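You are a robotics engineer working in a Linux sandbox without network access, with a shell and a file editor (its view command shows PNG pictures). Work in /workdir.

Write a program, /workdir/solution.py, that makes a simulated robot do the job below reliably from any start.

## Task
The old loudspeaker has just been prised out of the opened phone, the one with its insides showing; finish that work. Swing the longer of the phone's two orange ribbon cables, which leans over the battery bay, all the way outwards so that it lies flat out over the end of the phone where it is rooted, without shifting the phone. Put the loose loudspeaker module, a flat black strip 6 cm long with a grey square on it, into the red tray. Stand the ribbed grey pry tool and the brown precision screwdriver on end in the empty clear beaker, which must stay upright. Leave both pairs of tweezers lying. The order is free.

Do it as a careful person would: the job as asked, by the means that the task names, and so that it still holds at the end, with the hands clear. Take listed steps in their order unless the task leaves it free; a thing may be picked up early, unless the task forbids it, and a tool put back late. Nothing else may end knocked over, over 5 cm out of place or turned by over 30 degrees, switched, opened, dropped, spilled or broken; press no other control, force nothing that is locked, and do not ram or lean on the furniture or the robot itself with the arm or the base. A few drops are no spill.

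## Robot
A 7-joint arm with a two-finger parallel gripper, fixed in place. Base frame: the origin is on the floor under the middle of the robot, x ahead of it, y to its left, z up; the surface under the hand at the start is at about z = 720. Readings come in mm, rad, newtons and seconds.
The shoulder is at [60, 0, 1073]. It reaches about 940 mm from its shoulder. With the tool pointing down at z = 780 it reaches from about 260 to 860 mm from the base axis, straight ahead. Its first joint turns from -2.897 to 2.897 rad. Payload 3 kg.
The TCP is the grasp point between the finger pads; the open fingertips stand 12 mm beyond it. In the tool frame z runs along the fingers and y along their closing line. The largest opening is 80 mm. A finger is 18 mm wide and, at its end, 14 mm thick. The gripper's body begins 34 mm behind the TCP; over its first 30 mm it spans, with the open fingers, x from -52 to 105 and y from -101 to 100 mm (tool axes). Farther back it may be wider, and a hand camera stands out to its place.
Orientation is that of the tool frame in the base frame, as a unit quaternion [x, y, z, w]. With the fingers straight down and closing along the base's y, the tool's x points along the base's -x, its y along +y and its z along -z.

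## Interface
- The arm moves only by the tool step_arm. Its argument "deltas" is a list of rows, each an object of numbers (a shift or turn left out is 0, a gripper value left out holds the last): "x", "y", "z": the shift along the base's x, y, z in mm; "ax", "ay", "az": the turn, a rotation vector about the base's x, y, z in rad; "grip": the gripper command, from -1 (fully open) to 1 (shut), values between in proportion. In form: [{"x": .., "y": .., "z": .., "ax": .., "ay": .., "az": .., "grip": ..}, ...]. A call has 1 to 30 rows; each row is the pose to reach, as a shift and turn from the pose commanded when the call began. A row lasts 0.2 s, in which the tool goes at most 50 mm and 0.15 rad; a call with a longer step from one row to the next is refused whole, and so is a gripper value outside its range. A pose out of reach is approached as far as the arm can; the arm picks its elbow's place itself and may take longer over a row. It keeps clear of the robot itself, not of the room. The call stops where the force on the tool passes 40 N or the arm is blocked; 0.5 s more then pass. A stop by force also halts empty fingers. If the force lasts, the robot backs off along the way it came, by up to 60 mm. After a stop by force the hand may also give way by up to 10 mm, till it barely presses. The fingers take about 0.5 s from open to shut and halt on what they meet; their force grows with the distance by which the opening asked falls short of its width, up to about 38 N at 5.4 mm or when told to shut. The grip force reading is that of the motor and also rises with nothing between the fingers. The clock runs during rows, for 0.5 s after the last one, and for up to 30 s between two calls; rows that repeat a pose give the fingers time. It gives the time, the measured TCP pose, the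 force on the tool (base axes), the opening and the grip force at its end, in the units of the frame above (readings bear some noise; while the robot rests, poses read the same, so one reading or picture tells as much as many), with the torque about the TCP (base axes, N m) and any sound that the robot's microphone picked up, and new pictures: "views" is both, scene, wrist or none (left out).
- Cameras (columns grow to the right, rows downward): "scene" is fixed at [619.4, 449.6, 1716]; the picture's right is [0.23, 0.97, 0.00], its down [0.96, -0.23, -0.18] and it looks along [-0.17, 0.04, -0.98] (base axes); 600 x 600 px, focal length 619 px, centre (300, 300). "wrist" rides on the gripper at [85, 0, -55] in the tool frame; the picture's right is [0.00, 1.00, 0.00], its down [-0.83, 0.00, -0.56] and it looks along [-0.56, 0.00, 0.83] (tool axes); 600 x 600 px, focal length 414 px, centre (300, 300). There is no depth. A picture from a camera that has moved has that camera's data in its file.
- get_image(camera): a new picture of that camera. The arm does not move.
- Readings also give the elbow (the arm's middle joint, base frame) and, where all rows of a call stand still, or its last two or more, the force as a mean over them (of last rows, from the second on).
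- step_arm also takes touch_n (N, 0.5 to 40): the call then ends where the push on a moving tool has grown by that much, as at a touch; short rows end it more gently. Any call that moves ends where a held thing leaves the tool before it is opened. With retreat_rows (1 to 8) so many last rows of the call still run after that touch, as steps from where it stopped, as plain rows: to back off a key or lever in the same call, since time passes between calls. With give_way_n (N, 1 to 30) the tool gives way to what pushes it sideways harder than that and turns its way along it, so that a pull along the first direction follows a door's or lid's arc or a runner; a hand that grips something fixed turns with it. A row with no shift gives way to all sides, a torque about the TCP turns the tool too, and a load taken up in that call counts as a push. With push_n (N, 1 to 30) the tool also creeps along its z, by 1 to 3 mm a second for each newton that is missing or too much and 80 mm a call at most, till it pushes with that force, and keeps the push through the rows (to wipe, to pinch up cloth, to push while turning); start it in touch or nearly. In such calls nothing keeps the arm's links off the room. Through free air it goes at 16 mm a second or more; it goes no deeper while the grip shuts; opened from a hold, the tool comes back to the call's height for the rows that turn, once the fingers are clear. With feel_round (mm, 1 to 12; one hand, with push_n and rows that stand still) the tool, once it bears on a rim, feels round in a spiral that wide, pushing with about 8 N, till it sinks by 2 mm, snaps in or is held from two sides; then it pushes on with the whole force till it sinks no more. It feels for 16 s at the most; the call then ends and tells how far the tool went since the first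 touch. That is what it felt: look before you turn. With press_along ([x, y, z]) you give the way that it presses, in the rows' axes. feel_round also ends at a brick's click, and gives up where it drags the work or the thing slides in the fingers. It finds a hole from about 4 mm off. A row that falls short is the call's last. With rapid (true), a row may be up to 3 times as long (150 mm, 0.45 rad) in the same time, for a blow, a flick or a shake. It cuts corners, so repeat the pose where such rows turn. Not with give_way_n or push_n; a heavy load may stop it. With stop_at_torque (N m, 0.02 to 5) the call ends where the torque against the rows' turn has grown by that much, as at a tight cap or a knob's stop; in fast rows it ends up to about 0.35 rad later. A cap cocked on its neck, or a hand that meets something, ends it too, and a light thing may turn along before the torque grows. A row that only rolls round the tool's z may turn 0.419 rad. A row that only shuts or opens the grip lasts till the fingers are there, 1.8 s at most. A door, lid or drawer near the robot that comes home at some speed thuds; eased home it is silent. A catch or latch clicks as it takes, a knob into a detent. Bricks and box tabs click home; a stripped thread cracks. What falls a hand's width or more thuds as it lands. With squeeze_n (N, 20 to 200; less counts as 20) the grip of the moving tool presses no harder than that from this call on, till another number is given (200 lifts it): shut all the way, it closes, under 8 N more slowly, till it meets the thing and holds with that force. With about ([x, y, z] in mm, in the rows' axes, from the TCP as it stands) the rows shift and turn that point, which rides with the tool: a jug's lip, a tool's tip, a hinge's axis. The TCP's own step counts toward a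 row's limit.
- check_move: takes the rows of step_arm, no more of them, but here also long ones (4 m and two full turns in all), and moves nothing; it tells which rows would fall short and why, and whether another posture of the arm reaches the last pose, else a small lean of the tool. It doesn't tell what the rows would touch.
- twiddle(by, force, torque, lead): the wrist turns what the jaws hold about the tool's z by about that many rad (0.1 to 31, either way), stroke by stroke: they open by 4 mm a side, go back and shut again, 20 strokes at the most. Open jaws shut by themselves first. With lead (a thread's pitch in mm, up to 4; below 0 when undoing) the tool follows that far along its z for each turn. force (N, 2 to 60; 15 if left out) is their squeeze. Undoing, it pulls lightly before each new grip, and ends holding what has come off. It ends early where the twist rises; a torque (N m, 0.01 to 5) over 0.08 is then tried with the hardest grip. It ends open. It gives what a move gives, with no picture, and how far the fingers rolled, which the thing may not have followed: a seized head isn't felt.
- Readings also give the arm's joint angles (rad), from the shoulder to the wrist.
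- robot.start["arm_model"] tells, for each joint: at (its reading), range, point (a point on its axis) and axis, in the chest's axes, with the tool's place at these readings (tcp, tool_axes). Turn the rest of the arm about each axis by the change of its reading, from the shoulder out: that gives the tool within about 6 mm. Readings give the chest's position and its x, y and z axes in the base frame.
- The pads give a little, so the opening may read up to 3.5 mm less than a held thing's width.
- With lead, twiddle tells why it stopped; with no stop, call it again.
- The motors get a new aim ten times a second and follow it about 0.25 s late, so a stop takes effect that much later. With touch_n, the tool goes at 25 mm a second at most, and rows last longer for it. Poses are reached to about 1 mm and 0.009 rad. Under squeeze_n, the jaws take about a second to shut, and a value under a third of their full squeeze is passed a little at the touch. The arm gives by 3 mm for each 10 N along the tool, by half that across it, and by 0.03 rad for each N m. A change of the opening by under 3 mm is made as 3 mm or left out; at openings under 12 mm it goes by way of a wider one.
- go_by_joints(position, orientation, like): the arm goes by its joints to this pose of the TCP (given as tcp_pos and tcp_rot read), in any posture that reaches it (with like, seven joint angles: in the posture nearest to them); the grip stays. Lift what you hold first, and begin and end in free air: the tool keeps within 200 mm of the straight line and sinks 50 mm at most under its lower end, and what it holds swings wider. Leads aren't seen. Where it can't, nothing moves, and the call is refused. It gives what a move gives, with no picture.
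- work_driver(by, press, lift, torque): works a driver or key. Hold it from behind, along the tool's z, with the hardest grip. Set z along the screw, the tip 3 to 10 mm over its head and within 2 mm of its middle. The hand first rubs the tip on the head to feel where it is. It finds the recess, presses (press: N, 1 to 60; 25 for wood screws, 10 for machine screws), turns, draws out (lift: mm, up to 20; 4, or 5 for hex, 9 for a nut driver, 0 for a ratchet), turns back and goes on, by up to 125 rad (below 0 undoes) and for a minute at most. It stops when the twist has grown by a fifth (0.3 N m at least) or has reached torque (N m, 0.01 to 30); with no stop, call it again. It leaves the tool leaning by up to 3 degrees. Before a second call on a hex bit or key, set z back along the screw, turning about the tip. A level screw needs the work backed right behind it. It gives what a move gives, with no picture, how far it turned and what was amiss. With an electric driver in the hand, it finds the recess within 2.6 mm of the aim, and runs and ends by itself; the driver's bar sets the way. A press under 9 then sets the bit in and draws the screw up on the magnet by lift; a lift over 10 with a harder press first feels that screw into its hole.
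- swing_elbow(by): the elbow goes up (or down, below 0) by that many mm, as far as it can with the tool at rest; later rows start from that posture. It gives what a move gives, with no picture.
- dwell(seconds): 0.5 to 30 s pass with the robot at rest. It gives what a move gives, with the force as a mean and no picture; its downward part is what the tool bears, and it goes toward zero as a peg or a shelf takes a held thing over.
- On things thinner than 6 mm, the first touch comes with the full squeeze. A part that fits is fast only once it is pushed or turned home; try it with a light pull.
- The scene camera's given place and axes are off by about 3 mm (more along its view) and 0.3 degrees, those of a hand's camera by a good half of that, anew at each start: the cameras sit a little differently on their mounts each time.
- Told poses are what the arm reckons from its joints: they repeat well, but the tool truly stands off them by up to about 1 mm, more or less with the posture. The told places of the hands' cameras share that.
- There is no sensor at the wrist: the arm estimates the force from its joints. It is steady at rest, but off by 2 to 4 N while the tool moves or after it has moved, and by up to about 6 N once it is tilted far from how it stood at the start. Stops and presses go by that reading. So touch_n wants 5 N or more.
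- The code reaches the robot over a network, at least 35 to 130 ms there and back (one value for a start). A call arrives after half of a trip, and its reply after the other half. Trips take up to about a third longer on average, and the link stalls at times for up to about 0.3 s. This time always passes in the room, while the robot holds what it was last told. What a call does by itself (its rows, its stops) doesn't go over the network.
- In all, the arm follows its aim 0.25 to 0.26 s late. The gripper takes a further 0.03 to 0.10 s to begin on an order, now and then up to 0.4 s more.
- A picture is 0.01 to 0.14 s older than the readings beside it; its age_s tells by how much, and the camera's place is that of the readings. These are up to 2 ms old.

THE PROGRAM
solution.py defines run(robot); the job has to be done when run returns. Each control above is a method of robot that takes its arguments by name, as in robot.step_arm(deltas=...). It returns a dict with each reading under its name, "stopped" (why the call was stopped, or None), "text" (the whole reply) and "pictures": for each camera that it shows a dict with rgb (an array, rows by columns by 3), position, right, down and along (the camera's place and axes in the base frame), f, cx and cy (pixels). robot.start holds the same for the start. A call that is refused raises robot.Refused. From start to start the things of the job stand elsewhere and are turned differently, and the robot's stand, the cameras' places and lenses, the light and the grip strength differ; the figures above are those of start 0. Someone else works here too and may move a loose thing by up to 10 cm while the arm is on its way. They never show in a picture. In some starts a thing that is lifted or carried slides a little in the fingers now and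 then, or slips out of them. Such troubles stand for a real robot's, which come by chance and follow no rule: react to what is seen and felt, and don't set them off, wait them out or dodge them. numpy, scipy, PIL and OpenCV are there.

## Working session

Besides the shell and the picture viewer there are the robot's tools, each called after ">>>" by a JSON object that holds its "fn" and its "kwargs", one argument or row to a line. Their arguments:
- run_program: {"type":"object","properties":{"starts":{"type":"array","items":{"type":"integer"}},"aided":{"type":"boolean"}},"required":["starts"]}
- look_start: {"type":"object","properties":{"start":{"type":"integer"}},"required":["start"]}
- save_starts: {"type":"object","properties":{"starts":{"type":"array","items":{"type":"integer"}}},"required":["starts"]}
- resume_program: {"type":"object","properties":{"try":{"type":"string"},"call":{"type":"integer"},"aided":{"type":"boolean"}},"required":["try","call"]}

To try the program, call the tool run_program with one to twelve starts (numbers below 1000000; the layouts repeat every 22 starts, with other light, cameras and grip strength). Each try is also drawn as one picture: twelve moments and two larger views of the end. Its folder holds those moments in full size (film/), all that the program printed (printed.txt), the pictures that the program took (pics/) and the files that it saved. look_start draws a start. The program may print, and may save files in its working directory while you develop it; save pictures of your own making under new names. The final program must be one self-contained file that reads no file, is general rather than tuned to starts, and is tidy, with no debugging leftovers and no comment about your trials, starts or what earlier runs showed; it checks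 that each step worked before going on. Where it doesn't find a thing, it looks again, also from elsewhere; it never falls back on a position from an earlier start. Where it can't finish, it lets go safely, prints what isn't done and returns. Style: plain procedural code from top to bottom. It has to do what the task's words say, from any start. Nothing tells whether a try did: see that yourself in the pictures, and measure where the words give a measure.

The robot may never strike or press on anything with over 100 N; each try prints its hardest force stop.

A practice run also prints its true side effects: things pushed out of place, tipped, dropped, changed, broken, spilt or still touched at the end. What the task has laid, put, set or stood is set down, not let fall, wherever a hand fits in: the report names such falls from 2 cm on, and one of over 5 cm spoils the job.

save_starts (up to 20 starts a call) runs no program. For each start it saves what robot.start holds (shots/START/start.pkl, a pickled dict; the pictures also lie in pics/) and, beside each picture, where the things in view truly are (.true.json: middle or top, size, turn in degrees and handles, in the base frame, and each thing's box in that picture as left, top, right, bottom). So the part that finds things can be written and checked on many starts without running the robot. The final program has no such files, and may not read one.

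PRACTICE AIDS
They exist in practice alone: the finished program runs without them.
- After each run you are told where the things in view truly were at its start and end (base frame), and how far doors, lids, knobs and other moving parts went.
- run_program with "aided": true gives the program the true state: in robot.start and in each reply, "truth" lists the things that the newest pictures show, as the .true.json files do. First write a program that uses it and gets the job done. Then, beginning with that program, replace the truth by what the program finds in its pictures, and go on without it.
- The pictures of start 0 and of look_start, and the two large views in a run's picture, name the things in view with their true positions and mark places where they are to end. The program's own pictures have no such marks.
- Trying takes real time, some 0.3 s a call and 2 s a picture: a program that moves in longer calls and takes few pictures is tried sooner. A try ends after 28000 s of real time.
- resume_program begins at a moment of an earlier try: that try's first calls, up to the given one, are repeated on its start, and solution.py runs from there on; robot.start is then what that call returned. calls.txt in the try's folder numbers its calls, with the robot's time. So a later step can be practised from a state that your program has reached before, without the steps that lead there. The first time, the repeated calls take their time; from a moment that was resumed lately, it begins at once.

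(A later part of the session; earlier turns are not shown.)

```bash
cd /workdir && cat dev/c_see.py
```

```text
# ---------------------------------------------------------------- pictures

def project(view, points):
    """Columns and rows at which the view shows points."""
    offset = points - view.position
    depth = np.maximum(offset @ view.along, 1e-3)
    return (view.cx - 0.5 + view.f * (offset @ view.right) / depth,
            view.cy - 0.5 + view.f * (offset @ view.down) / depth)


def blur(image, sigma):
    return cv2.GaussianBlur(image.astype(np.float32), (0, 0), sigma)


def read_picture(job, picture, camera):
    """A picture as colours relative to the wood, with a fourth layer that is 0 where the hand is in the way."""
    view = SimpleNamespace(camera=camera, **{key: np.asarray(picture[key], float)
                                             for key in ("position", "right", "down", "along", "f", "cx", "cy")})
    logs = np.log(picture["rgb"].astype(np.float32) + 12)
    colours = np.dstack([logs[..., 1], logs[..., 0] - logs[..., 1], logs[..., 2] - logs[..., 1]])
    light, red, blue = np.moveaxis(blur(colours, 1.2), 2, 0)
    wood = (light > 4.2) & (red > -0.08) & (red < 0.33) & (blue > -0.75) & (blue < -0.17)
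    colours -= np.median(colours[wood], 0) if wood.sum() > 2000 else np.float32([5.2, 0.12, -0.38])
    small = cv2.resize(np.dstack([colours[..., 0] * wood, wood]).astype(np.float32), None, fx=0.2, fy=0.2,
                       interpolation=cv2.INTER_AREA)
    small = blur(small, 7)
    colours[..., 0] -= cv2.resize(small[..., 0] / (small[..., 1] + 0.01), wood.shape[::-1])
    free = np.ones(wood.shape, np.uint8)
    if camera == "wrist":
        view.position = job.place + job.frame @ job.camera_at
        finger = FINGER + [0, job.opening / 2, 0]
        for part in (finger, finger * [1, -1, 1], job.load):
            if len(part):
                outline = np.clip(np.column_stack(project(view, job.place + part @ job.frame.T)), -3000, 3000)
                cv2.fillConvexPoly(free, cv2.convexHull(outline.astype(np.int32)), 0)
        free = cv2.erode(free, np.ones((25, 25), np.uint8))
    view.layers = np.dstack([colours * free[..., None], free]).astype(np.float32)
    return view


def take(job, camera):
    return read_picture(job, job.robot.get_image(camera=camera)["pictures"][camera], camera)


def sample(view, points, layers=None):
    """The view's layers at a table of points."""
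    columns, rows = (np.clip(values, -9, 9999).astype(np.float32) for values in project(view, points))
    return cv2.remap(view.layers if layers is None else layers, columns, rows, cv2.INTER_LINEAR)


def camera_place(job, picture):
    """Where exactly the hand camera sits in the tool frame, judged by the edges of the black pads."""
    view = read_picture(job, picture, "wrist")
    light = blur(np.log(picture["rgb"].mean(2) + 12), 1.0)
    errors = np.array(list(product(np.arange(-7, 7.1, 0.5), repeat=3)))
    shades = []
    for margin in (0.6, -0.6):
        back, tip, root = PAD_FACE[0] + margin, PAD_FACE[1] + margin, PAD_FACE[2] - margin
        rim = np.vstack([np.linspace((9, back, -3), (9, back, 9), 12), np.linspace((9, 1, tip), (9, 8, tip), 6),
                         np.linspace((9, 4, root), (9, 8, root), 4)]) + [0, job.opening / 2, 0]
        rim = np.vstack([rim, rim * [1, -1, 1]])
        shades.append(sample(view, job.place + (rim - errors[:, None]) @ job.frame.T, light))
    scores = np.minimum(shades[0] - shades[1], 0.8).mean(1)
    return job.camera_at + errors[scores > 0.96 * scores.max()].mean(0)


def grid(centre, half, scale):
    """A square table of points on the table, its rows along y and its columns along x."""
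    ticks = np.arange(-round(half / scale), round(half / scale) + 1) * scale
    x, y = np.meshgrid(centre[0] + ticks, centre[1] + ticks)
    return np.dstack([x, y, np.full(x.shape, TABLE)])


def is_red(layers):
    return (layers[..., 1] > 0.3) & (layers[..., 2] > 0.1)


def is_clutter(layers):
    """Where something other than wood shows; glare and light shadows count as wood."""
    light, red, blue = layers[..., 0], layers[..., 1], layers[..., 2]
    return (light < -0.55) | (np.abs(red) > 0.2) | (blue < -0.35) | (blue > 0.22 + np.clip(light, 0, 0.12))


def outline(shape):
    """From and to along the shape, from and to across it."""
    bounds = np.array([patch[:4] for patch in shape.patches], float)
    return bounds[:, 0].min(), bounds[:, 1].max(), bounds[:, 2].min(), bounds[:, 3].max()


def stencil(view, shape, u, v, scale):
    """At a table of the shape's own coordinates: how it looks on wood, the weight and the number of the part."""
    margin = 1.5 * shape.scale + 2.5
    paint, weight = np.zeros(u.shape + (3,)), np.zeros(u.shape)
    start, end = outline(shape)[:2]
    parts = np.select([u < start, u > end], [0, 1], 2 + (u > 0) + 2 * (v > 0))
    for number, (u0, u1, v0, v1, colour) in enumerate(shape.patches):
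        along, across = np.minimum(u - u0, u1 - u), np.minimum(v - v0, v1 - v)
        cover = np.clip(along / scale + 0.5, 0, 1) * np.clip(across / scale + 0.5, 0, 1)
        paint += cover[..., None] * (colour - paint)
        weight = np.maximum(weight, np.clip((np.minimum(along, across) + margin) / scale, 0, 1))
        parts[cover >= 0.5] = 6 + number
    softness = 0.7 * (view.position[2] - TABLE) / view.f
    return blur(paint * EMPHASIS, max(0.3, softness / scale)), weight.astype(np.float32), parts


def colours_at(view, shape, points):
    """The colours that a shape is matched with at a table of points, and how well each is seen."""
    layers = sample(view, points + UP * shape.height)
    if shape is TRAY:
        foot = sample(view, points + UP * 0.4 * shape.height)
        colours = (is_red(layers) & (is_red(foot) | (foot[..., 3] < 0.5)))[..., None] * RED
    else:
        colours = np.clip(layers[..., :3], [-1.3, -0.35, -0.2], [0.15, 0.3, 0.5])
        if shape is not PHONE:                    # the tray's floor counts as wood
            colours *= ~is_red(layers)[..., None]
        if shape is DRIVER:                       # steel tools beside it must not count against it
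            colours *= ~((layers[..., :1] > -0.5) & (layers[..., 2:3] > 0.27))
    return (colours * EMPHASIS).astype(np.float32), 0.3 + 0.7 * layers[..., 3]


def guesses(view, shape, centre, half, count):
    """The places and headings within a square of the table at which the shape's stencil matches best."""
    own = grid((0, 0), np.hypot(*outline(shape)[1::2]) + 12, shape.scale)
    paint, weight, _ = stencil(view, shape, own[..., 0], own[..., 1], shape.scale)
    rim = len(weight) // 2
    points = grid(centre, half + rim * shape.scale, shape.scale)
    colours, seen = colours_at(view, shape, points)
    size = [fft.next_fast_len(len(points), True)] * 2
    spectra = fft.rfft2(np.stack([*np.moveaxis(colours, 2, 0), (colours ** 2).sum(2), seen]), size)
    points = points[rim:-rim, rim:-rim]
    best, best_heading = np.zeros(points.shape[:2]), np.zeros(points.shape[:2])
    for heading in np.arange(0, 2 * np.pi, np.pi / 32):
        spin = cv2.getRotationMatrix2D((rim, rim), -np.degrees(heading), 1)
        turned, mask = (cv2.warpAffine(image, spin, weight.shape) for image in (paint, weight))
        kernel = np.stack([*np.moveaxis(turned, 2, 0), np.ones_like(mask), (turned ** 2).sum(2)]) * mask
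        terms = spectra * fft.rfft2(kernel, size).conj()
        shared, total = fft.irfft2([terms[:3].sum(0), terms[3:].sum(0)], size)[:, :len(best), :len(best)]
        best_heading[shared > best * total] = heading
        best = np.maximum(best, shared / total)
    best *= blur(~is_clutter(sample(view, points)) | is_red(sample(view, points)), 45 / shape.scale) > 0.3
    found = []
    for _ in range(count):
        at = np.unravel_index(best.argmax(), best.shape)
        found.append(SimpleNamespace(place=points[at], heading=best_heading[at]))
        best[np.linalg.norm(points - points[at], axis=2) < 30] = 0
    return found


def refine(view, shape, guess):
    """The best match near a guess, with a score up to 1 that needs every part of the shape to look right."""
    scale, (u0, u1, v0, v1) = shape.scale / 2.5, outline(shape)
    u, v = np.meshgrid(np.arange(u0 - 10, u1 + 10, scale), np.arange(v0 - 10, v1 + 10, scale))
    paint, weight, parts = stencil(view, shape, u, v, scale)
    own = np.dstack([u, v, 0 * u])

    def placed(change):
        return guess.place + [change[0], change[1], 0], guess.heading + change[2] / u1

    def shown(change):
        place, heading = placed(change)
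        return colours_at(view, shape, place + own @ turn(UP * heading).T)

    def likeness(change):
        colours, seen = shown(change)
        total = (weight * ((colours ** 2).sum(2) + seen * (paint ** 2).sum(2))).sum()
        return 2 * (weight * (colours * paint).sum(2)).sum() / total

    simplex = np.vstack([np.zeros(3), shape.scale * np.eye(3)])
    change = optimize.minimize(lambda values: -likeness(values), simplex[0], method="Nelder-Mead",
                               options=dict(initial_simplex=simplex, xatol=0.15, maxfev=150)).x
    colours, seen = shown(change)
    clear = (weight > 0.5) & (seen > 0.9)
    masks = [clear & (parts == number) for number in np.unique(parts[clear])]
    pattern = 0.0
    if len(masks) > 0.6 * parts.max():
        got, wanted = (np.array([image[mask].mean(0) for mask in masks]) for image in (colours, paint))
        got, wanted = got - got.mean(0), wanted - wanted.mean(0)
        pattern = max(0.0, 2 * (got * wanted).sum() / (got ** 2 + wanted ** 2).sum())
    place, heading = placed(change)
    return SimpleNamespace(place=place, heading=heading, score=likeness(change) * pattern ** 2)


def profile(shape, spacing):
    """Places along a round tool, with its radius and colour there."""
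    u = np.arange(*outline(shape)[:2], spacing)
    radius, paint = np.zeros(len(u)), np.zeros((len(u), 3))
    for u0, u1, _, v1, colour in shape.patches:
        radius[(u >= u0) & (u < u1)], paint[(u >= u0) & (u < u1)] = v1, colour
    return u, radius, paint * EMPHASIS


def soundness(view, shape, thing):
    """From 0 to 1: whether each long part of a round tool shows, with its own colour and between two edges."""
    marks, hidden = [1.0], 0
    for u0, u1, _, radius, colour in shape.patches:
        if u1 - u0 < 10 or radius < 3:
            continue
        across = np.arange(-radius - 4, radius + 4.1, 0.25)
        own = np.stack(np.broadcast_arrays(np.linspace(u0 + 3, u1 - 3, 24)[:, None], across, shape.middle), -1)
        cuts = sample(view, thing.place + own @ turn(UP * thing.heading).T)
        cuts = cuts[(cuts[..., 3] > 0.99).all(1), :, :3]
        if len(cuts) < 8:
            hidden += 1
            continue
        cut = np.median(cuts, 0)
        miss = np.median(cut[np.abs(across) < radius / 2], 0) - colour
        steps = np.linalg.norm((cut[6:] - cut[:-6]) * EMPHASIS, axis=1)
        marks += [2 - np.linalg.norm((miss - (0.15, 0, 0)) / (0.6, 0.054, 0.096)),
                  10 * min(steps[:24].max(), steps[-24:].max()) - 0.5]
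    return max(0.0, min(*marks, 0.75 ** hidden))


def trace(view, shape, thing):
    """A round tool's place and heading, made exact by its two long edges and by the bands around it.

    Its colour and its rounded shading tell it from its shadow.
    """
    u, radius, paint = profile(shape, 0.5)
    lines = np.array(list(product(np.arange(-9, 9.1, 0.25), np.arange(-0.12, 0.121, 0.004))))
    axes = lines[:, :1] + lines[:, 1:] * u

    def filtered(place, heading, ticks, rise, sigma, order):
        own = np.stack(np.broadcast_arrays(*ticks, shape.middle + rise), -1)
        layers = sample(view, place + own @ turn(UP * heading).T)
        seen = ndimage.minimum_filter(layers[..., 3], 9)[..., None] > 0.99
        return ndimage.gaussian_filter(layers[..., :3] * EMPHASIS, sigma + (0,), order + (0,)) * seen

    def beside(image, share):
        return image[np.arange(len(u)), np.rint(100 + 4 * (axes + share * radius)).astype(int).clip(0, 200)]

    strip = u[:, None], np.arange(-100, 101) / 4
    colours, slopes = (filtered(thing.place, thing.heading, strip, 0.0, (4, 1.5), (0, order)) for order in (0, 1))
    edges = np.linalg.norm(slopes, axis=2) ** 0.25
    shading = np.sign(slopes[..., 0]) * np.sqrt(np.abs(slopes[..., 0]))
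    misfit = np.linalg.norm((colours - paint[:, None])[..., 1:], axis=2)
    sharpness = (beside(edges, -1) * beside(edges, 1)).sum(1)
    looks = (3 * (beside(shading, -0.6) - beside(shading, 0.6)) - sum(beside(misfit, k) for k in (-0.7, 0, 0.7))).sum(1)
    rough = axes[(sharpness + 0.08 * looks).argmax()]
    offset, slope = lines[(sharpness * (np.abs(axes - rough).max(1) < 3)).argmax()]
    place, heading = thing.place + offset * level(thing.heading + np.pi / 2), thing.heading + slope
    shifts = np.arange(-8, 8.1, 0.25)
    bands = filtered(place, heading, (u[:, None] + shifts, 0.0), 0.9 * radius[:, None], (2, 0), (1, 0))
    wanted = ndimage.gaussian_filter1d(paint, 2, axis=0, order=1)
    shift = shifts[(bands * wanted[:, None]).sum((0, 2)).argmax()]
    return SimpleNamespace(place=place + shift * level(heading), heading=heading, score=thing.score)


def search(view, shape, centre, half, count=1):
    """The likeliest places for a thing within a square of the table, best first."""
    if shape is BEAKER:
        return search_beaker(view, centre, half, count)
    found = []
    for guess in guesses(view, shape, centre, half, 1 if shape is TRAY else 4 + int(half / 60)):
        both_ways = [refine(view, shape, guess)]
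        if shape is PRY:
            both_ways.append(refine(view, shape, SimpleNamespace(place=guess.place - 23 * level(guess.heading),
                                                                 heading=guess.heading + np.pi)))
        thing = max(both_ways, key=lambda thing: thing.score)
        if shape in TOOLS and view.camera == "wrist":         # close by, the tweezers can be told from the tools
            thing = trace(view, shape, thing)
            thing.score *= max(soundness(view, shape, thing), 0.2)
        found.append(thing)
    found.sort(key=lambda thing: -thing.score)
    return [thing for k, thing in enumerate(found)
            if all(np.linalg.norm(thing.place - better.place) > 30 for better in found[:k])][:count]


def beaker_scores(view, places, gap):
    """How well the faint edges of the beaker's foot and rim show, for each of the places."""
    ring = np.column_stack([np.cos(np.arange(48) * np.pi / 24), np.sin(np.arange(48) * np.pi / 24), np.zeros(48)])
    eye = view.position
    smooth = blur(view.layers, max(0.6, 0.4 * gap * view.f / (eye[2] - TABLE)))
    light = np.where(is_clutter(smooth) | (smooth[..., 3] < 0.99), np.nan, smooth[..., 0]).astype(np.float32)
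    shades, tints = [], []
    for side in (-gap, gap):
        offsets = np.vstack([ring * (BEAKER_FOOT + side), ring * (BEAKER_RADIUS + 0.8 * side) + UP * BEAKER_HEIGHT])
        points = places[:, None] + offsets
        rays = (points - eye)[..., :2] / (eye[2] - points[..., 2:])
        spans = [np.linalg.norm(eye[:2] + rays * (eye[2] - TABLE - share * BEAKER_HEIGHT) - places[:, None, :2], axis=2)
                 - BEAKER_FOOT - share * (BEAKER_RADIUS - BEAKER_FOOT) for share in (0, 0.25, 0.5, 0.75, 1)]
        tints.append((np.min(spans, 0) < 0) & (np.max(spans, 0) > 0))
        shades.append(np.where(sample(view, points)[..., 3] > 0.99, sample(view, points, light), np.nan))
    expected = tints[1].astype(float) - tints[0]
    step = np.nan_to_num(np.clip((shades[0] - shades[1]) / 0.08, -1, 1))
    return (expected * step).sum(1) / np.maximum(np.abs(expected).sum(1), 48)


def search_beaker(view, centre, half, count=1):
    """The likeliest places for the beaker, best first."""
    points = grid(centre, half, 3.5)
    layers = sample(view, points)
    places = points[blur(~is_clutter(layers) * layers[..., 3], 7) > 0.4]
    if not len(places):
        return [SimpleNamespace(place=np.array(centre), heading=0.0, score=0.0)]
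    scores = np.hstack([beaker_scores(view, places[k:k + 5000], 3.0) for k in range(0, len(places), 5000)])
    nudges = np.array([(a, b, 0) for a, b in product(np.arange(-3, 3.1, 0.5), repeat=2)])
    found = []
    for _ in range(count):
        guess = places[scores.argmax()]
        fine = beaker_scores(view, guess + nudges, 2.5)
        close = fine >= fine.max() - 0.03
        found.append(SimpleNamespace(place=guess + nudges[close].mean(0), heading=0.0, score=fine.max()))
        scores[np.linalg.norm(places - guess, axis=1) < 50] = -1
    return sorted(found, key=lambda beaker: -beaker.score)


def walls_show(view, beaker):
    """From beside the beaker: how clearly both its walls show about where they should be, up to 1."""
    places = grid(beaker.place, 8, 0.5).reshape(-1, 1, 3)
    heights = np.arange(12, BEAKER_HEIGHT - 2, 2.0)[:, None]
    radii = np.interp(heights, (0, BEAKER_HEIGHT), (BEAKER_FOOT, BEAKER_RADIUS))
    x, y, _ = np.moveaxis(view.position - places, 2, 0)
    smooth = blur(view.layers, 1.5)
    scores = []
    for side in (-1, 1):
        angle = np.arctan2(y, x) + side * np.arccos(np.minimum(BEAKER_RADIUS / np.hypot(x, y), 1))
        outward = np.dstack([np.cos(angle), np.sin(angle), 0 * angle])
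        inner, outer = (sample(view, places + outward * (radii + gap) + UP * heights, smooth) for gap in (-1.2, 1.2))
        seen = (inner[..., 3] > 0.99) & (outer[..., 3] > 0.99) & (outer[..., 0] > -0.7)
        step = np.clip((outer[..., 0] - inner[..., 0]) / 0.06, -1, 1)
        scores.append((step * seen).sum(1) / np.maximum(seen.sum(1), 15))
    return np.minimum(*scores).max()


def standing(view, shape, beaker):
    """The best match for a tool on end in the beaker: points along its axis, and how clearly it shows."""
    u, radius, paint = profile(shape, 4.0)
    feet = grid(beaker.place, 35, 5.0).reshape(-1, 3)
    feet = feet[np.linalg.norm(feet - beaker.place, axis=1) < 34] + BEAKER_FLOOR * UP
    rests = np.array([beaker.place + reach * level(angle) + 108 * UP
                      for reach, angle in product((26, 33), np.arange(0, 2 * np.pi, 0.07))])
    ways = (rests[:, None] - feet).reshape(-1, 1, 3)
    ways /= np.linalg.norm(ways, axis=2, keepdims=True)
    axes = np.tile(feet, (len(rests), 1))[:, None] + ways * (outline(shape)[1] - u[:, None])
    sights = (axes - view.position) / np.linalg.norm(axes - view.position, axis=2, keepdims=True)
    sides = np.cross(ways, sights)
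    sideways = np.linalg.norm(sides, axis=2, keepdims=True) + 1e-6
    smooth = blur(view.layers[..., :3] * EMPHASIS, 1.5)
    middle = sample(view, axes, smooth)
    fitting = np.exp(-((middle - paint - TINT * EMPHASIS) ** 2 * [0.7, 3, 5]).sum(2))
    left, right = (np.linalg.norm(sample(view, axes + sides / sideways * way * 0.6 * radius[:, None], smooth)
                                  - sample(view, axes + sides / sideways * way * (radius[:, None] + 2), smooth), axis=2)
                   for way in (1, -1))
    evidence = fitting * np.minimum(np.minimum(left, right) / 0.4, 1) * np.minimum(sideways[..., 0] / 0.3, 1)
    scores = evidence[:, radius > 3].mean(1)
    return SimpleNamespace(axis=axes[scores.argmax()], score=scores.max())
```

```bash
cd /workdir && cat dev/d_find.py; cat tmp/lib.py; cat tmp/dbg103.py; cat tmp/mkresume.py dev/z_resume.py; cat tmp/ed.py; cat tmp/choose_drag.txt
```

```text
# ---------------------------------------------------------------- finding things

def look(job, target, height, facing=None):
    """Takes a picture of the target with the hand camera; False if the arm can't get there."""
    pose = look_from(job, target, height, facing)
    if pose:
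        travel(job, *pose)
        job.view = take(job, "wrist")
    return bool(pose)


def inspect(job, shape, target):
    """Looks down on the target with the hand camera; the thing, if it shows near there."""
    target = np.array([target[0], target[1], TABLE])
    for _ in range(2):
        if not look(job, target, 360 if shape is TRAY else 250):
            return None
        thing = search(job.view, shape, target, 130)[0]
        miss = np.linalg.norm(thing.place - target)
        if thing.score < 0.6 * shape.least or miss < 45:
            break
        target = thing.place
    return thing if thing.score >= shape.least * (0.8 if miss < 6 else 1) else None


def places_to_look(job, shape, hint):
    """Where the thing should be, then where the scene camera suggests, then all over the bench."""
    if hint is not None:
        yield hint
    for guess in search(job.scene, shape, job.middle, BENCH, 5):
        if guess.score > 0.15:
            yield guess.place
    spots = grid(job.middle, BENCH, 20.0)
    wood = blur(~is_clutter(sample(job.scene, spots)), 3) > 0.35
    spots = spots[wood & (np.linalg.norm((spots - job.shoulder)[..., :2], axis=2) < 820)]
    while len(spots):
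        near = np.linalg.norm(spots[:, None] - spots, axis=2) < 150
        best = near.sum(1).argmax()
        if near[best].sum() < 20:
            return
        yield spots[best]
        spots = spots[~near[best]]


def locate(job, shape, hint=None):
    for target in places_to_look(job, shape, hint):
        thing = inspect(job, shape, target)
        if thing:
            if shape is not TRAY and outside(TRAY, job.tray, thing.place) < 0:
                thing.place = thing.place + TRAY_FLOOR * UP
            return thing
    raise RuntimeError(f"the {shape.name} is nowhere to be seen")


def own_coordinates(thing, points):
    return (points - thing.place) @ turn(UP * thing.heading)


def outside(shape, thing, points):
    """How far points lie outside the thing's outline, seen from above."""
    u0, u1, v0, v1 = outline(shape)
    own = own_coordinates(thing, points)
    return np.maximum(np.maximum(u0 - own[..., 0], own[..., 0] - u1), np.maximum(v0 - own[..., 1], own[..., 1] - v1))


def chart(mask, points):
    """A map of the distance from the marked ones among a grid's points."""
    scale = points[0, 1, 0] - points[0, 0, 0]
    field = ndimage.distance_transform_edt(~mask) - ndimage.distance_transform_edt(mask)
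    return SimpleNamespace(corner=points[0, 0, :2], scale=scale, field=scale * field if mask.any() else field + 999)


def distance_on(plan, points):
    cells = np.rint((points[..., :2] - plan.corner) / plan.scale).astype(int).clip(0, len(plan.field) - 1)
    return plan.field[cells[..., 1], cells[..., 0]]


def chart_bulky(job):
    """What is broader than a phone, or out of sight, is taken to stand high, except past a bare edge of the bench."""
    points = grid(job.middle, BENCH + 100, 2.5)

    def grown(mask, by):
        return chart(mask, points).field < by

    levels = []
    unknown = (outside(TRAY, job.tray, points) > 15) & (outside(PHONE, job.phone, points) > 15)
    for height in (BULKY_HEIGHT / 2, BULKY_HEIGHT):
        layers = sample(job.scene, points + height * UP)
        mask = (is_clutter(layers) | (layers[..., 3] < 0.9)) & unknown
        mask = grown(grown(blur(mask, 0.8) > 0.45, 15), -15)
        holes = ndimage.label(~mask)[0]
        levels.append(mask | (np.bincount(holes.ravel())[holes] < 800))
    mask = levels[0] & levels[1]
    pieces = ndimage.label(~mask)[0]
    bench = pieces == 1 + np.bincount(pieces.ravel())[1:].argmax()
    corners = cv2.convexHull(np.argwhere(bench)[:, ::-1].astype(np.int32))
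    hull = cv2.fillConvexPoly(np.zeros(mask.shape, np.uint8), corners, 1) > 0
    past_edge = chart(bench, points).field < np.clip(chart(hull, points).field, 0, 200) + 15
    mask &= ~(past_edge & (layers[..., 3] > 0.9) & ~grown(hull, -15))
    return chart(grown(grown(mask, -25), 27) & grown(grown(mask, -44), 75), points)


def chart_flat(job, shape, thing):
    """Everything that lies about the thing, from the hand camera where it has a good view."""
    points = grid(thing.place, 390, 1.5)
    near, far = sample(job.view, points + 3 * UP), sample(job.scene, points + 3 * UP)
    close = (near[..., 3] > 0.99) & (np.linalg.norm((points - job.view.position)[..., :2], axis=2) < 240)
    layers = np.where(close[..., None], near, far)
    mask = blur(is_clutter(layers) | (layers[..., 3] < 0.99), 0.8) > 0.45
    light = blur(job.view.layers[..., 0], 0.7)
    specks = cv2.morphologyEx(light, cv2.MORPH_BLACKHAT, np.ones((27, 27), np.uint8)) > 0.56
    specks = sample(job.view, points + UP, cv2.dilate(specks.astype(np.float32), np.ones((5, 5), np.uint8))) > 0.5
    away = (outside(shape, thing, points) > 4) & (outside(TRAY, job.tray, points) > 0)
    return chart((mask | ndimage.binary_dilation(specks & close & ~mask & away)) & away, points)


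def survey(job):
    """Draws the arm back and charts the beaker, the tray and whatever else stands high."""
    outward = bearing(job.middle - job.shoulder)
    travel(job, job.shoulder + 330 * level(outward) - 60 * UP, hand_axes(outward))
    job.scene = take(job, "scene")
    job.scene.position = job.scene.position + job.scene_shift
    job.tray = search(job.scene, TRAY, job.middle, BENCH)[0]
    seen = search(job.scene, BEAKER, job.middle, BENCH)[0]
    if job.beaker is None or np.linalg.norm(seen.place - job.beaker.place) > 6:
        job.beaker = locate(job, BEAKER, seen.place)
        shift = job.beaker.place - seen.place
        if np.linalg.norm(shift) < 16:            # the scene camera sits a little off its told place
            job.scene_shift = job.scene_shift + shift
            job.scene.position = job.scene.position + shift
            job.tray.place = job.tray.place + shift
    if job.tray.score < TRAY.least:
        job.tray = locate(job, TRAY)
    job.phone = search(job.scene, PHONE, job.middle, BENCH)[0]
    job.bulky = chart_bulky(job)
import sys,glob,pickle,numpy as np
sys.path.insert(0,'tmp'); sys.path.insert(0,'.')
from views import load
np.set_printoptions(precision=2,suppress=True,linewidth=200)
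exec(''.join(open(f'dev/{n}.py').read() for n in 'a_head b_arm c_see d_find e_plan f_steps'.split()))
NAMES={"opened phone": "wide orange flat cable", "loudspeaker": "old loudspeaker module", "screwdriver": "precision screwdriver","pry tool": "ribbed pry tool", "beaker": "clear water beaker", "red tray": "red job tray"}
_load=load
def load(r):
    V=_load(r)
    if 'camera_at' not in V[0]:
        v=next(v for v in V if v['camera']=='wrist')
        at=camera_place(SimpleNamespace(**v,camera_at=CAMERA_AT),v['pic'])
        for v in V: v['camera_at']=at
    return V
def view_of(v): return read_picture(SimpleNamespace(**v),v['pic'],v['camera'])
def truth(v,shape):
    for t in v['truth'] or []:
        if t['name']==NAMES[shape.name]: return t
def true_thing(v,shape):
    t=truth(v,shape)
    if not t: return None
    h=np.radians(t.get('yaw') or 0)+(np.pi if shape is DRIVER else 0)
    c=np.array([*t['centre'][:2],TABLE])-(5*level(h) if shape is DRIVER else 0)
    return SimpleNamespace(place=c,heading=h,z=t['centre'][2])
def runs(*ps): return [r.split('/')[1] for p in ps for r in sorted(glob.glob(f'runs/{p}_start*')) if glob.glob(r+'/views.pkl')]
import json
def newjob():
    st=pickle.load(open('shots/0/start.pkl','rb'))
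    model={k:np.array(v,float) for k,v in st['arm_model'].items()}; chest=np.array(st['chest position'],float)
    job=SimpleNamespace(model=model,chest=chest,shoulder=chest+model['point'][1],scene_shift=np.zeros(3),camera_at=CAMERA_AT,load=np.zeros((0,3)),width=0.0,hints={},stood={},tried=np.zeros((0,3)),doubted=[],attempt=0)
    note(job,st); return job
def saved(job,run,name,opening=22.0):
    p=json.load(open(f'runs/{run}/pics/{name}.json')); p['rgb']=cv2.imread(f'runs/{run}/pics/{name}.png')[...,::-1].copy()
    cam=name.split('_')[1]
    if cam=='wrist':
        own=np.array([[0,1,0],np.cross(CAMERA_ALONG,[0,1,0]),CAMERA_ALONG]); job.frame=np.array([p['right'],p['down'],p['along']]).T@own
        job.place=np.array(p['position'])-job.frame@CAMERA_AT; job.opening=opening
    else:
        eye,s=np.array(p['position']),np.array(p['along']); job.middle=eye+s*(TABLE-eye[2])/s[2]
    return read_picture(job,p,cam)
exec(open('tmp/lib.py').read())
job=newjob(); R='029_start103'
job.scene=saved(job,R,'048_scene')
job.beaker=search(job.scene,BEAKER,job.middle,BENCH)[0]; job.phone=search(job.scene,PHONE,job.middle,BENCH)[0]
job.tray=search(saved(job,R,'051_wrist'),TRAY,np.array([612,-145,720.]),130)[0]
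job.bulky=chart_bulky(job)
job.view=saved(job,R,'053_wrist'); t=search(job.view,SPEAKER,np.array([711,-41,720.]),130)[0]
print(job.tray,t)
job.flat=chart_flat(job,SPEAKER,t)
opts=speaker_grasps(t)
for w in (21,59):
    L=[]
    for o in opts:
        if o.width!=w: continue
        p,f=o.poses[0]; g=gaps(job,p+hand_shape(o.opening)@f.T).min(0)
        L.append((o.cost+crowding(g),o.cost,g,p,f[:,2],o))
    L.sort(key=lambda x:x[0])
    for l in L[:4]: print(w,'%.1f %.1f'%l[:2],l[2],l[3],l[4],postures(job,l[3][None],l[5].poses[0][1][None]))
o=cheapest(job,opts); print(o.width,o.cost,o.poses[0][0])
pts=grid(t.place,250,1.0); im=sample(job.scene,pts,cv2.imread(f'runs/{R}/pics/048_scene.png'))
im[np.abs(distance_on(job.bulky,pts))<2.6]=(255,0,255); im[np.abs(distance_on(job.flat,pts))<1.6]=(0,255,0)
cv2.imwrite('tmp/a.png',im[::-1])
# mkresume.py START "shape names to do" -> dev/z_resume.py (practice only)
import sys,pickle,numpy as np
st=pickle.load(open(f'/workdir/shots/{sys.argv[1]}/start.pkl','rb'))
m={k:np.array(v).tolist() for k,v in st['arm_model'].items()}
open('/workdir/dev/z_resume.py','w').write(f'''

_run2 = run; _acc = accomplish
def accomplish(job, shape, step, verify):
    return _acc(job, shape, step, verify) if shape.name in {sys.argv[2].split(',')!r} else True
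class _R:
    def __init__(s, r): s.r = r
    def __getattr__(s, k): return getattr(s.r, k)
def run(robot):
    r = _R(robot)
    st = dict(robot.step_arm(deltas=[dict(grip=-1.0)] * 3))
    st["pictures"] = {{c: robot.get_image(camera=c)["pictures"][c] for c in ("scene", "wrist")}}
    st["arm_model"] = {m!r}; st["chest position"] = {list(map(float,st['chest position']))!r}
    r.start = st
    _run2(r)
''')


_run2 = run; _acc = accomplish
def accomplish(job, shape, step, verify):
    return _acc(job, shape, step, verify) if shape.name in ['loudspeaker'] else True
class _R:
    def __init__(s, r): s.r = r
    def __getattr__(s, k): return getattr(s.r, k)
def run(robot):
    r = _R(robot)
    st = dict(robot.step_arm(deltas=[dict(grip=-1.0)] * 3))
    st["pictures"] = {c: robot.get_image(camera=c)["pictures"][c] for c in ("scene", "wrist")}
    st["arm_model"] = {'at': [1.32174, -0.26738, 0.0082, 2.21762, 0.00262, 1.19084, 1.32872], 'range': [[-2.86234, 2.86234], [-1.72788, 1.72788], [-2.86234, 2.86234], [0.10472, 3.03687], [-2.86234, 2.86234], [-0.57596, 3.12414], [-3.64774, 2.07694]], 'point': [[60.0, 0.0, 0.0], [60.0, 0.0, 0.0], [39.4, -80.9, 304.8], [58.4, -3.6, 326.6], [151.0, 372.4, 261.0], [151.0, 372.4, 261.0], [172.1, 457.9, 154.0]], 'axis': [[0.0, 0.0, 1.0], [-0.9691, 0.2465, 0.0], [-0.0651, -0.2561, 0.9645], [-0.9711, 0.2388, -0.0022], [0.2226, 0.9018, -0.3704], [-0.9708, 0.2397, 0.0003], [-0.0001, 0.0006, -1.0]], 'slides': [False, False, False, False, False, False, False], 'tcp': [172.1, 457.9, 54.0], 'tool_axes': [[-1.0, 0.0001, 0.0001], [0.0001, 1.0, 0.0006], [-0.0001, 0.0006, -1.0]]}; st["chest position"] = [-0.1, -0.1, 1073.0]
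    r.start = st
    _run2(r)
def sub(f,a,b):
    s=open(f).read(); assert s.count(a)==1,(f,a,s.count(a)); open(f,'w').write(s.replace(a,b))
H,B,C,D,E,F=[f'/workdir/dev/{n}.py' for n in 'a_head b_arm c_see d_find e_plan f_steps'.split()]
Y='/workdir/dev/y_debug.py'
def choose_drag(job, shape, thing):
    """Poses in which the shut fingers bear on the thing and draw it to where there is more room.

    A round tool is drawn lengthwise, and an edge of the fingertips has to cross it.
    """
    footprint = thing.place + block(*np.reshape(outline(shape), (2, 2)), (0, 0), 4) @ turn(UP * thing.heading).T
    shifts = []
    for angle in np.arange(0, 2 * np.pi, np.pi if shape in TOOLS else np.pi / 6):
        steps = np.outer(np.arange(15, 106, 15), level(thing.heading + angle))
        clear = np.cumprod((gaps(job, footprint + steps[:, None]).min(1) > (0, 0, -10, -99, -8)).all(1))
        shifts += [step for step in steps[clear > 0][1::2]]
    options = []
    for shift in shifts:
        end = thing.place + shift
        cost = (0.06 * max(0, 120 - gaps(job, end)[:3].min()) + 0.02 * max(0, np.linalg.norm((end - job.shoulder)[:2]) - 700)
                + 0.3 * max(0, 10 - gaps(job, footprint + shift)[:, 4].min()))
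        for skew, lean in product(np.arange(0, 2 * np.pi, np.pi / 12), (0, -0.25, 0.25, -0.5, 0.5, -0.75)):
            if shape is SPEAKER or not lean or abs(np.cos(skew)) > 0.45:
                frame = hand_axes(thing.heading + skew, lean)
                place = grasp_pose(thing.place + 2 * shape.middle * UP, frame, 0.0, 0.0)[0]
                options += [SimpleNamespace(poses=[(place + hold * level(thing.heading) + share * shift, frame)
                                                   for share in (0, 0.5, 1)], opening=0.0, place=end,
                                            cost=0.3 * cost + abs(lean) + 0.01 * abs(hold)) for hold in shape.presses]
    check(options, f"the {shape.name} is hemmed in")
    return cheapest(job, options)
```

View /workdir/tmp/a.png

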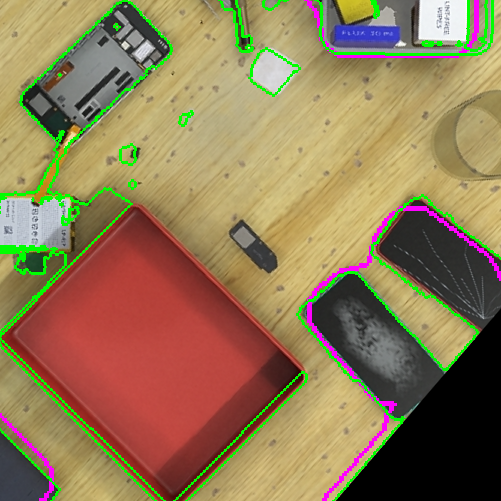

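```bash
cd /workdir && cat tmp/fold.py; head -50 runs/028_start52/log.txt; cat dev/y_debug.py; ls runs | tail -30; sed -n 100,125p runs/029_start108/calls.txt | cut -c1-200
```

```text
exec(open('tmp/lib.py').read())
import re
st=pickle.load(open('shots/0/start.pkl','rb'))
model={k:np.array(v,float) for k,v in st['arm_model'].items()}; chest=np.array(st['chest position'],float)
job=SimpleNamespace(model=model,chest=chest,shoulder=chest+model['point'][1])
for r in runs('011','012','015','017','028','030'):
    V=pickle.load(open(f'runs/{r}/views.pkl','rb'))
    W=[v for v in V if v['camera']=='wrist']
    P=np.array([v['place'] for v in W]); Fr=np.array([v['frame'] for v in W])
    low=P[:,2]<830
    P2=P.copy(); P2[low,2]=915
    q,ok=postures(job,P2,Fr); 
    rad=np.linalg.norm((P-207*Fr[:,:,2]-job.shoulder)[:,:2],axis=1)
    k=np.flatnonzero(low)[q[low,3].argmax()]; k2=np.flatnonzero(~low)[q[~low,3].argmax()]
    print(r,'low q4 %.2f rad %.0f q1 %.1f q7 %.1f'%(q[k,3],rad[k],q[k,0],q[k,6]),'| look q4 %.2f rad %.0f'%(q[k2,3],rad[k2]))
f=Rotation.from_quat([0.332, 0.94, 0.068, 0.023]).as_matrix()
P=np.array([[81.4,405.4,z] for z in (737,767,850,915)]); print(postures(job,P,np.array([f]*4)), np.linalg.norm((P-207*f[:,2]-job.shoulder)[:,:2],axis=1))
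    4   search red tray v0 scene 0.98 [823.8 222.5] 344 err [-1.2  1.2]
    4   search beaker v0 scene 1.00 [639.  507.3] 0 err [1.  2.7]
   14   search beaker v1 wrist 0.86 [640.1 510.9] 0 err [-0.1 -0.9]
   14   search opened phone v0 scene 0.76 [397.8 431.8] 269 
   14 survey done cpu 12
   22   search opened phone v2 wrist 0.79 [396.7 432.9] 268 
   22   plan 0.1 [ 67.4  99.   26.3 -16.    6.7] z [ -2 -64 -76] roll -0.00 [428.8 489.  762.6] {'opening': 0.0, 'hand': [0.7, 0.0, 0.0, 0.0]}
   33   confirm opened phone v3 0.75 [-0.  -0.3] 0.005 
   49 swing_cable done cpu 15
   56     truth wide orange flat cable ([426.0, 366.0, 727.0], None, None, 0.5) None
   56   search opened phone v4 wrist 0.79 [397.5 432.8] 269 
   56   cable -1.5 v4 0.5
   56 check_cable done cpu 17
   63   search red tray v5 scene 0.98 [825.6 225.7] 164 err [2.  2.3]
   63   search beaker v5 scene 1.00 [640.1 511. ] 0 err [-0.1 -1. ]
   63   search opened phone v5 scene 0.78 [397.5 432.3] 268 
   63 survey done cpu 25
   76   search red tray v6 wrist 0.99 [823.2 224.4] 344 err [-0.1 -0.5]
   76   search loudspeaker v5 scene 0.79 0.41 0.36 0.35 0.28 [538.3 450. ] 1 err [-1.3  0. ]
   83   search loudspeaker v7 wrist 0.91 [537.2 449.6] 0 err [-0.2  0.4]
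   83   plan 0.0 [11.3 99.  62.5 62.5 31.5] z [   0    0 -100] roll -0.00 [537.2 449.6 732. ] {'opening': 35.0, 'final': 1.0}
   96   confirm loudspeaker v8 0.72 [0.  0.2] 0.005 err [-0.2  0.1]
  102   lower 0.1 touch [-0.4, 0.4, 1.5]
  103   grip 0.0 -> 19.8 43.3
  105   plan 0.6 [99.   8.7 99.  99.  99. ] z [   0    0 -100] roll 0.00 [823.  224.6 735.1] {'opening': 33.0}
  105   route 175 175 175 175 175 175 175 175 175 151 130 130 130 61 61 61 36 36 36
  117   lower 1.1 touch [-1.0, 0.5, 1.2]
  119   grip 32.8 -> 32.7 0.0
  121 stow_speaker done cpu 31
  125     truth old loudspeaker module ([823.0, 225.0, 726.0], -16.0, 0, None) [724.0, 727.0]
  125   search red tray v9 wrist 0.98 [822.5 223.5] 344 err [0.3 0.7]
  125   search loudspeaker v9 wrist 0.94 [822.2 224.8] 75 err [ 0.4 -0.7]
  125 check_speaker done cpu 32
  131   search red tray v10 scene 0.97 [826.2 225.4] 164 err [2.7 2.2]
  131   search beaker v10 scene 1.00 [640.2 511. ] 0 err [-0.2 -1. ]
  131   search opened phone v10 scene 0.80 [397.5 432.3] 269 
  131 survey done cpu 40
  131   search screwdriver v10 scene 0.51 0.32 0.29 0.22 0.21 [439.3 587.6] 147 err [-0.4 -4.3]
  147   search screwdriver v11 wrist 0.50 [441.9 591.1] 143 err [-0.1  0. ]
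  147   plan 5.4 [ 57.6  99.    8.5 -23.    1.6] z [ 14  19 -97] roll -0.23 [459.6 574.7 737. ] {'opening': 17.5, 'final': 0.0}
  158   confirm screwdriver v12 0.57 [0.6 0.2] 0.001 err [-0.7 -0.2]
  164   lower 0.2 touch [0.5, -0.5, 1.1]
  165   grip 0.0 -> 8.4 43.5
  165   sound screwdriver v13 0.42 err [-1.  -0.5]
  167   plan 0.8 [99.  99.  99.  99.  12.8] z [ 23   3 -97] roll -0.23 [307.8 507.  737.2] {'opening': 24.0}
  167   route 104 103 36 36 35 35 35 36 36 37 37 37 37
  177   lower 0.1 touch [0.3, 0.8, 1.2]
  179   grip 21.4 -> 21.3 0.1
  185     truth precision screwdriver ([306.0, 535.0, 726.0], -83.0, 1, None) [719.0, 734.0]
  185   search screwdriver v14 wrist 0.62 [307.4 531.3] 97 err [-1.1  1. ]


# ---- development logging (never part of the final program)
import pickle as _pk, time as _tm, traceback as _tb
np.set_printoptions(precision=1, suppress=True, linewidth=200)
_log = open("log.txt", "w"); _J = [None]; _views = []
_NAMES = {"opened phone": "wide orange flat cable", "loudspeaker": "old loudspeaker module", "screwdriver": "precision screwdriver",
          "pry tool": "ribbed pry tool", "beaker": "clear water beaker", "red tray": "red job tray"}
def _say(*a):
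    print("%5.0f" % (_J[0].reply["clock"] if _J[0] else 0), *a, file=_log, flush=True)
def _wrap(name, after):
    f = globals()[name]
    def g(*a, **k):
        try:
            r = f(*a, **k)
        except RuntimeError as e:
            _say("  !", name, e); raise
        try: after(r, *a, **k)
        except Exception: _say(_tb.format_exc())
        return r
    globals()[name] = g
_note = note
def note(job, reply):
    _J[0] = job; _note(job, reply)
    if reply.get("stopped") and "as much as was asked" not in reply["stopped"]: _say("  STOP", reply["stopped"][:150], job.place, job.opening, reply["ft_force"], np.round(job.joints, 2).tolist())
_last = {}
def take(job, camera):
    r = job.robot.get_image(camera=camera); pic = r["pictures"][camera]
    job.truth = {t["name"]: t for t in r.get("truth") or []}
    for n in _NAMES.values():
        if n in job.truth:
            t = job.truth[n]; now = (t["centre"], t.get("yaw"), t.get("tilt"), t.get("now"))
            if n in _last and (np.abs(np.subtract(now[0], _last[n][0])).max() > 2.5): _say("    truth", n, now, t.get("foot_top_z"))
            if n not in _last or np.abs(np.subtract(now[0], _last[n][0])).max() > 2.5: _last[n] = now
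    view = read_picture(job, pic, camera)
    view.number = len(_views)
    _views.append(dict(camera=camera, pic=pic, truth=r.get("truth"), place=job.place, frame=job.frame, opening=job.opening, load=job.load, camera_at=job.camera_at, clock=job.reply["clock"]))
    return view
def _err(job, shape, thing):
    t = job.truth.get(_NAMES[shape.name])
    if not t or shape is PHONE: return ""
    c = np.array(t["centre"]) - (5 * level(np.radians(t["yaw"] + 180)) if shape is DRIVER else 0)
    return "err %s" % own_coordinates(thing, c)[:2]
def _search(r, view, shape, centre, half, count=1):
    _say("  search", shape.name, "v%d" % view.number, "scene" if half > 400 else "wrist", " ".join("%.2f" % t.score for t in r), r[0].place[:2], "%.0f" % np.degrees(r[0].heading), _err(_J[0], shape, r[0]))
_wrap("search", _search)
_wrap("confirm", lambda r, job, shape, thing: _say("  confirm", shape.name, "v%d %.2f" % (job.view.number, r.score), own_coordinates(thing, r.place)[:2], "%.3f" % (r.heading - thing.heading), _err(job, shape, r)))
_wrap("cheapest", lambda r, job, *a, **k: _say("  plan %.1f" % r.cost, np.minimum(np.min([gaps(job, p + hand_shape(r.opening) @ f.T).min(0) for p, f in r.poses], 0), 99), "z", np.round(r.poses[0][1][:, 2] * 100).astype(int), "roll %.2f" % r.poses[0][1][2, 1], r.poses[0][0],
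      {k: np.round(np.array(v, float), 2).tolist() for k, v in vars(r).items() if k in ("final", "drop", "hand", "opening")}))
_wrap("lower", lambda r, job, place, beyond: _say("  lower %.1f" % r, "touch" if job.reply["stopped"] else "free", job.reply["ft_force"]))
_wrap("grip", lambda r, job, opening: _say("  grip", opening, "->", job.opening, job.reply["grasp_force"], np.round(job.joints, 2).tolist()))
_wrap("cable_angle", lambda r, job, shape: _say("  cable %.1f" % r, "v%d" % (len(_views) - 1), job.truth.get("wide orange flat cable", {}).get("now")))
_wrap("standing", lambda r, view, shape, beaker: _say("  standing", shape.name, "v%d %.2f" % (view.number, r.score), (r.axis[-1] - beaker.place)[:2], (r.axis[0] - beaker.place)[:2]))
_wrap("doubt", lambda r, job, ok, place, trouble: ok or _say("  doubt yields", trouble))
_sound = soundness
def soundness(view, shape, thing):
    r = _sound(view, shape, thing)
    if _J[0].opening < 14 and _J[0].place[2] < TABLE + 35: _say("  sound", shape.name, "v%d %.2f" % (view.number, r), _err(_J[0], shape, thing))
    return r
_wrap("walls_show", lambda r, view, beaker: _say("  walls v%d %.2f" % (view.number, r)))
def _route(r, job, place, frame):
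    if job.width: _say("  route", *["%.0f" % ((p + job.load @ f.T)[:, 2].min() - TABLE) for p, f in r[0]])
_wrap("route", _route)
for _n in ("survey", "swing_cable", "stow_speaker", "stand_tool", "put_back", "free_hand", "check_cable", "check_speaker", "check_tool"):
    _wrap(_n, lambda r, *a, _n=_n: _say(_n, "done", "cpu %.0f" % _tm.process_time()))
    globals()[_n].__name__ = _n
_run = run
def run(robot):
    g = robot.go_by_joints
    def gj(**k):
        _say("  go_by_joints", _J[0].joints, np.array(k["like"]), _J[0].place, np.array(k["position"])); return g(**k)
    try: robot.go_by_joints = gj
    except Exception: pass
    try: _run(robot)
    finally:
        for v in _views:
            v["pic"] = dict(v["pic"]); v["pic"]["png"] = cv2.imencode(".png", v["pic"].pop("rgb"))[1]
        _pk.dump(_views, open("views.pkl", "wb"))
028_start52
028_start53
028_start54
028_start55
028_start56
028_start57
028_start58
028_start59
028_start60
028_start61
028_start62
028_start63
029_start100
029_start101
029_start102
029_start103
029_start104
029_start105
029_start106
029_start107
029_start108
029_start109
029_start110
029_start111
030_start103
030_start108
031_start108
032_start108
033_start108
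034_start103
100 280.3 s get_image
101 282.3 s step_arm
102 283.8 s step_arm
103 285.6 s step_arm
104 289.5 s step_arm
105 290.5 s step_arm
106 292.0 s step_arm
107 294.6 s step_arm
108 295.5 s step_arm
109 296.6 s step_arm
110 298.2 s step_arm
111 299.7 s step_arm
112 300.9 s step_arm
113 301.6 s step_arm
114 302.5 s step_arm
115 303.3 s step_arm
116 304.2 s step_arm
117 305.0 s step_arm
118 305.9 s step_arm
119 306.7 s step_arm
120 307.6 s step_arm
121 308.4 s step_arm
122 309.3 s step_arm
123 310.1 s step_arm
124 311.0 s step_arm
125 311.9 s step_arm
```

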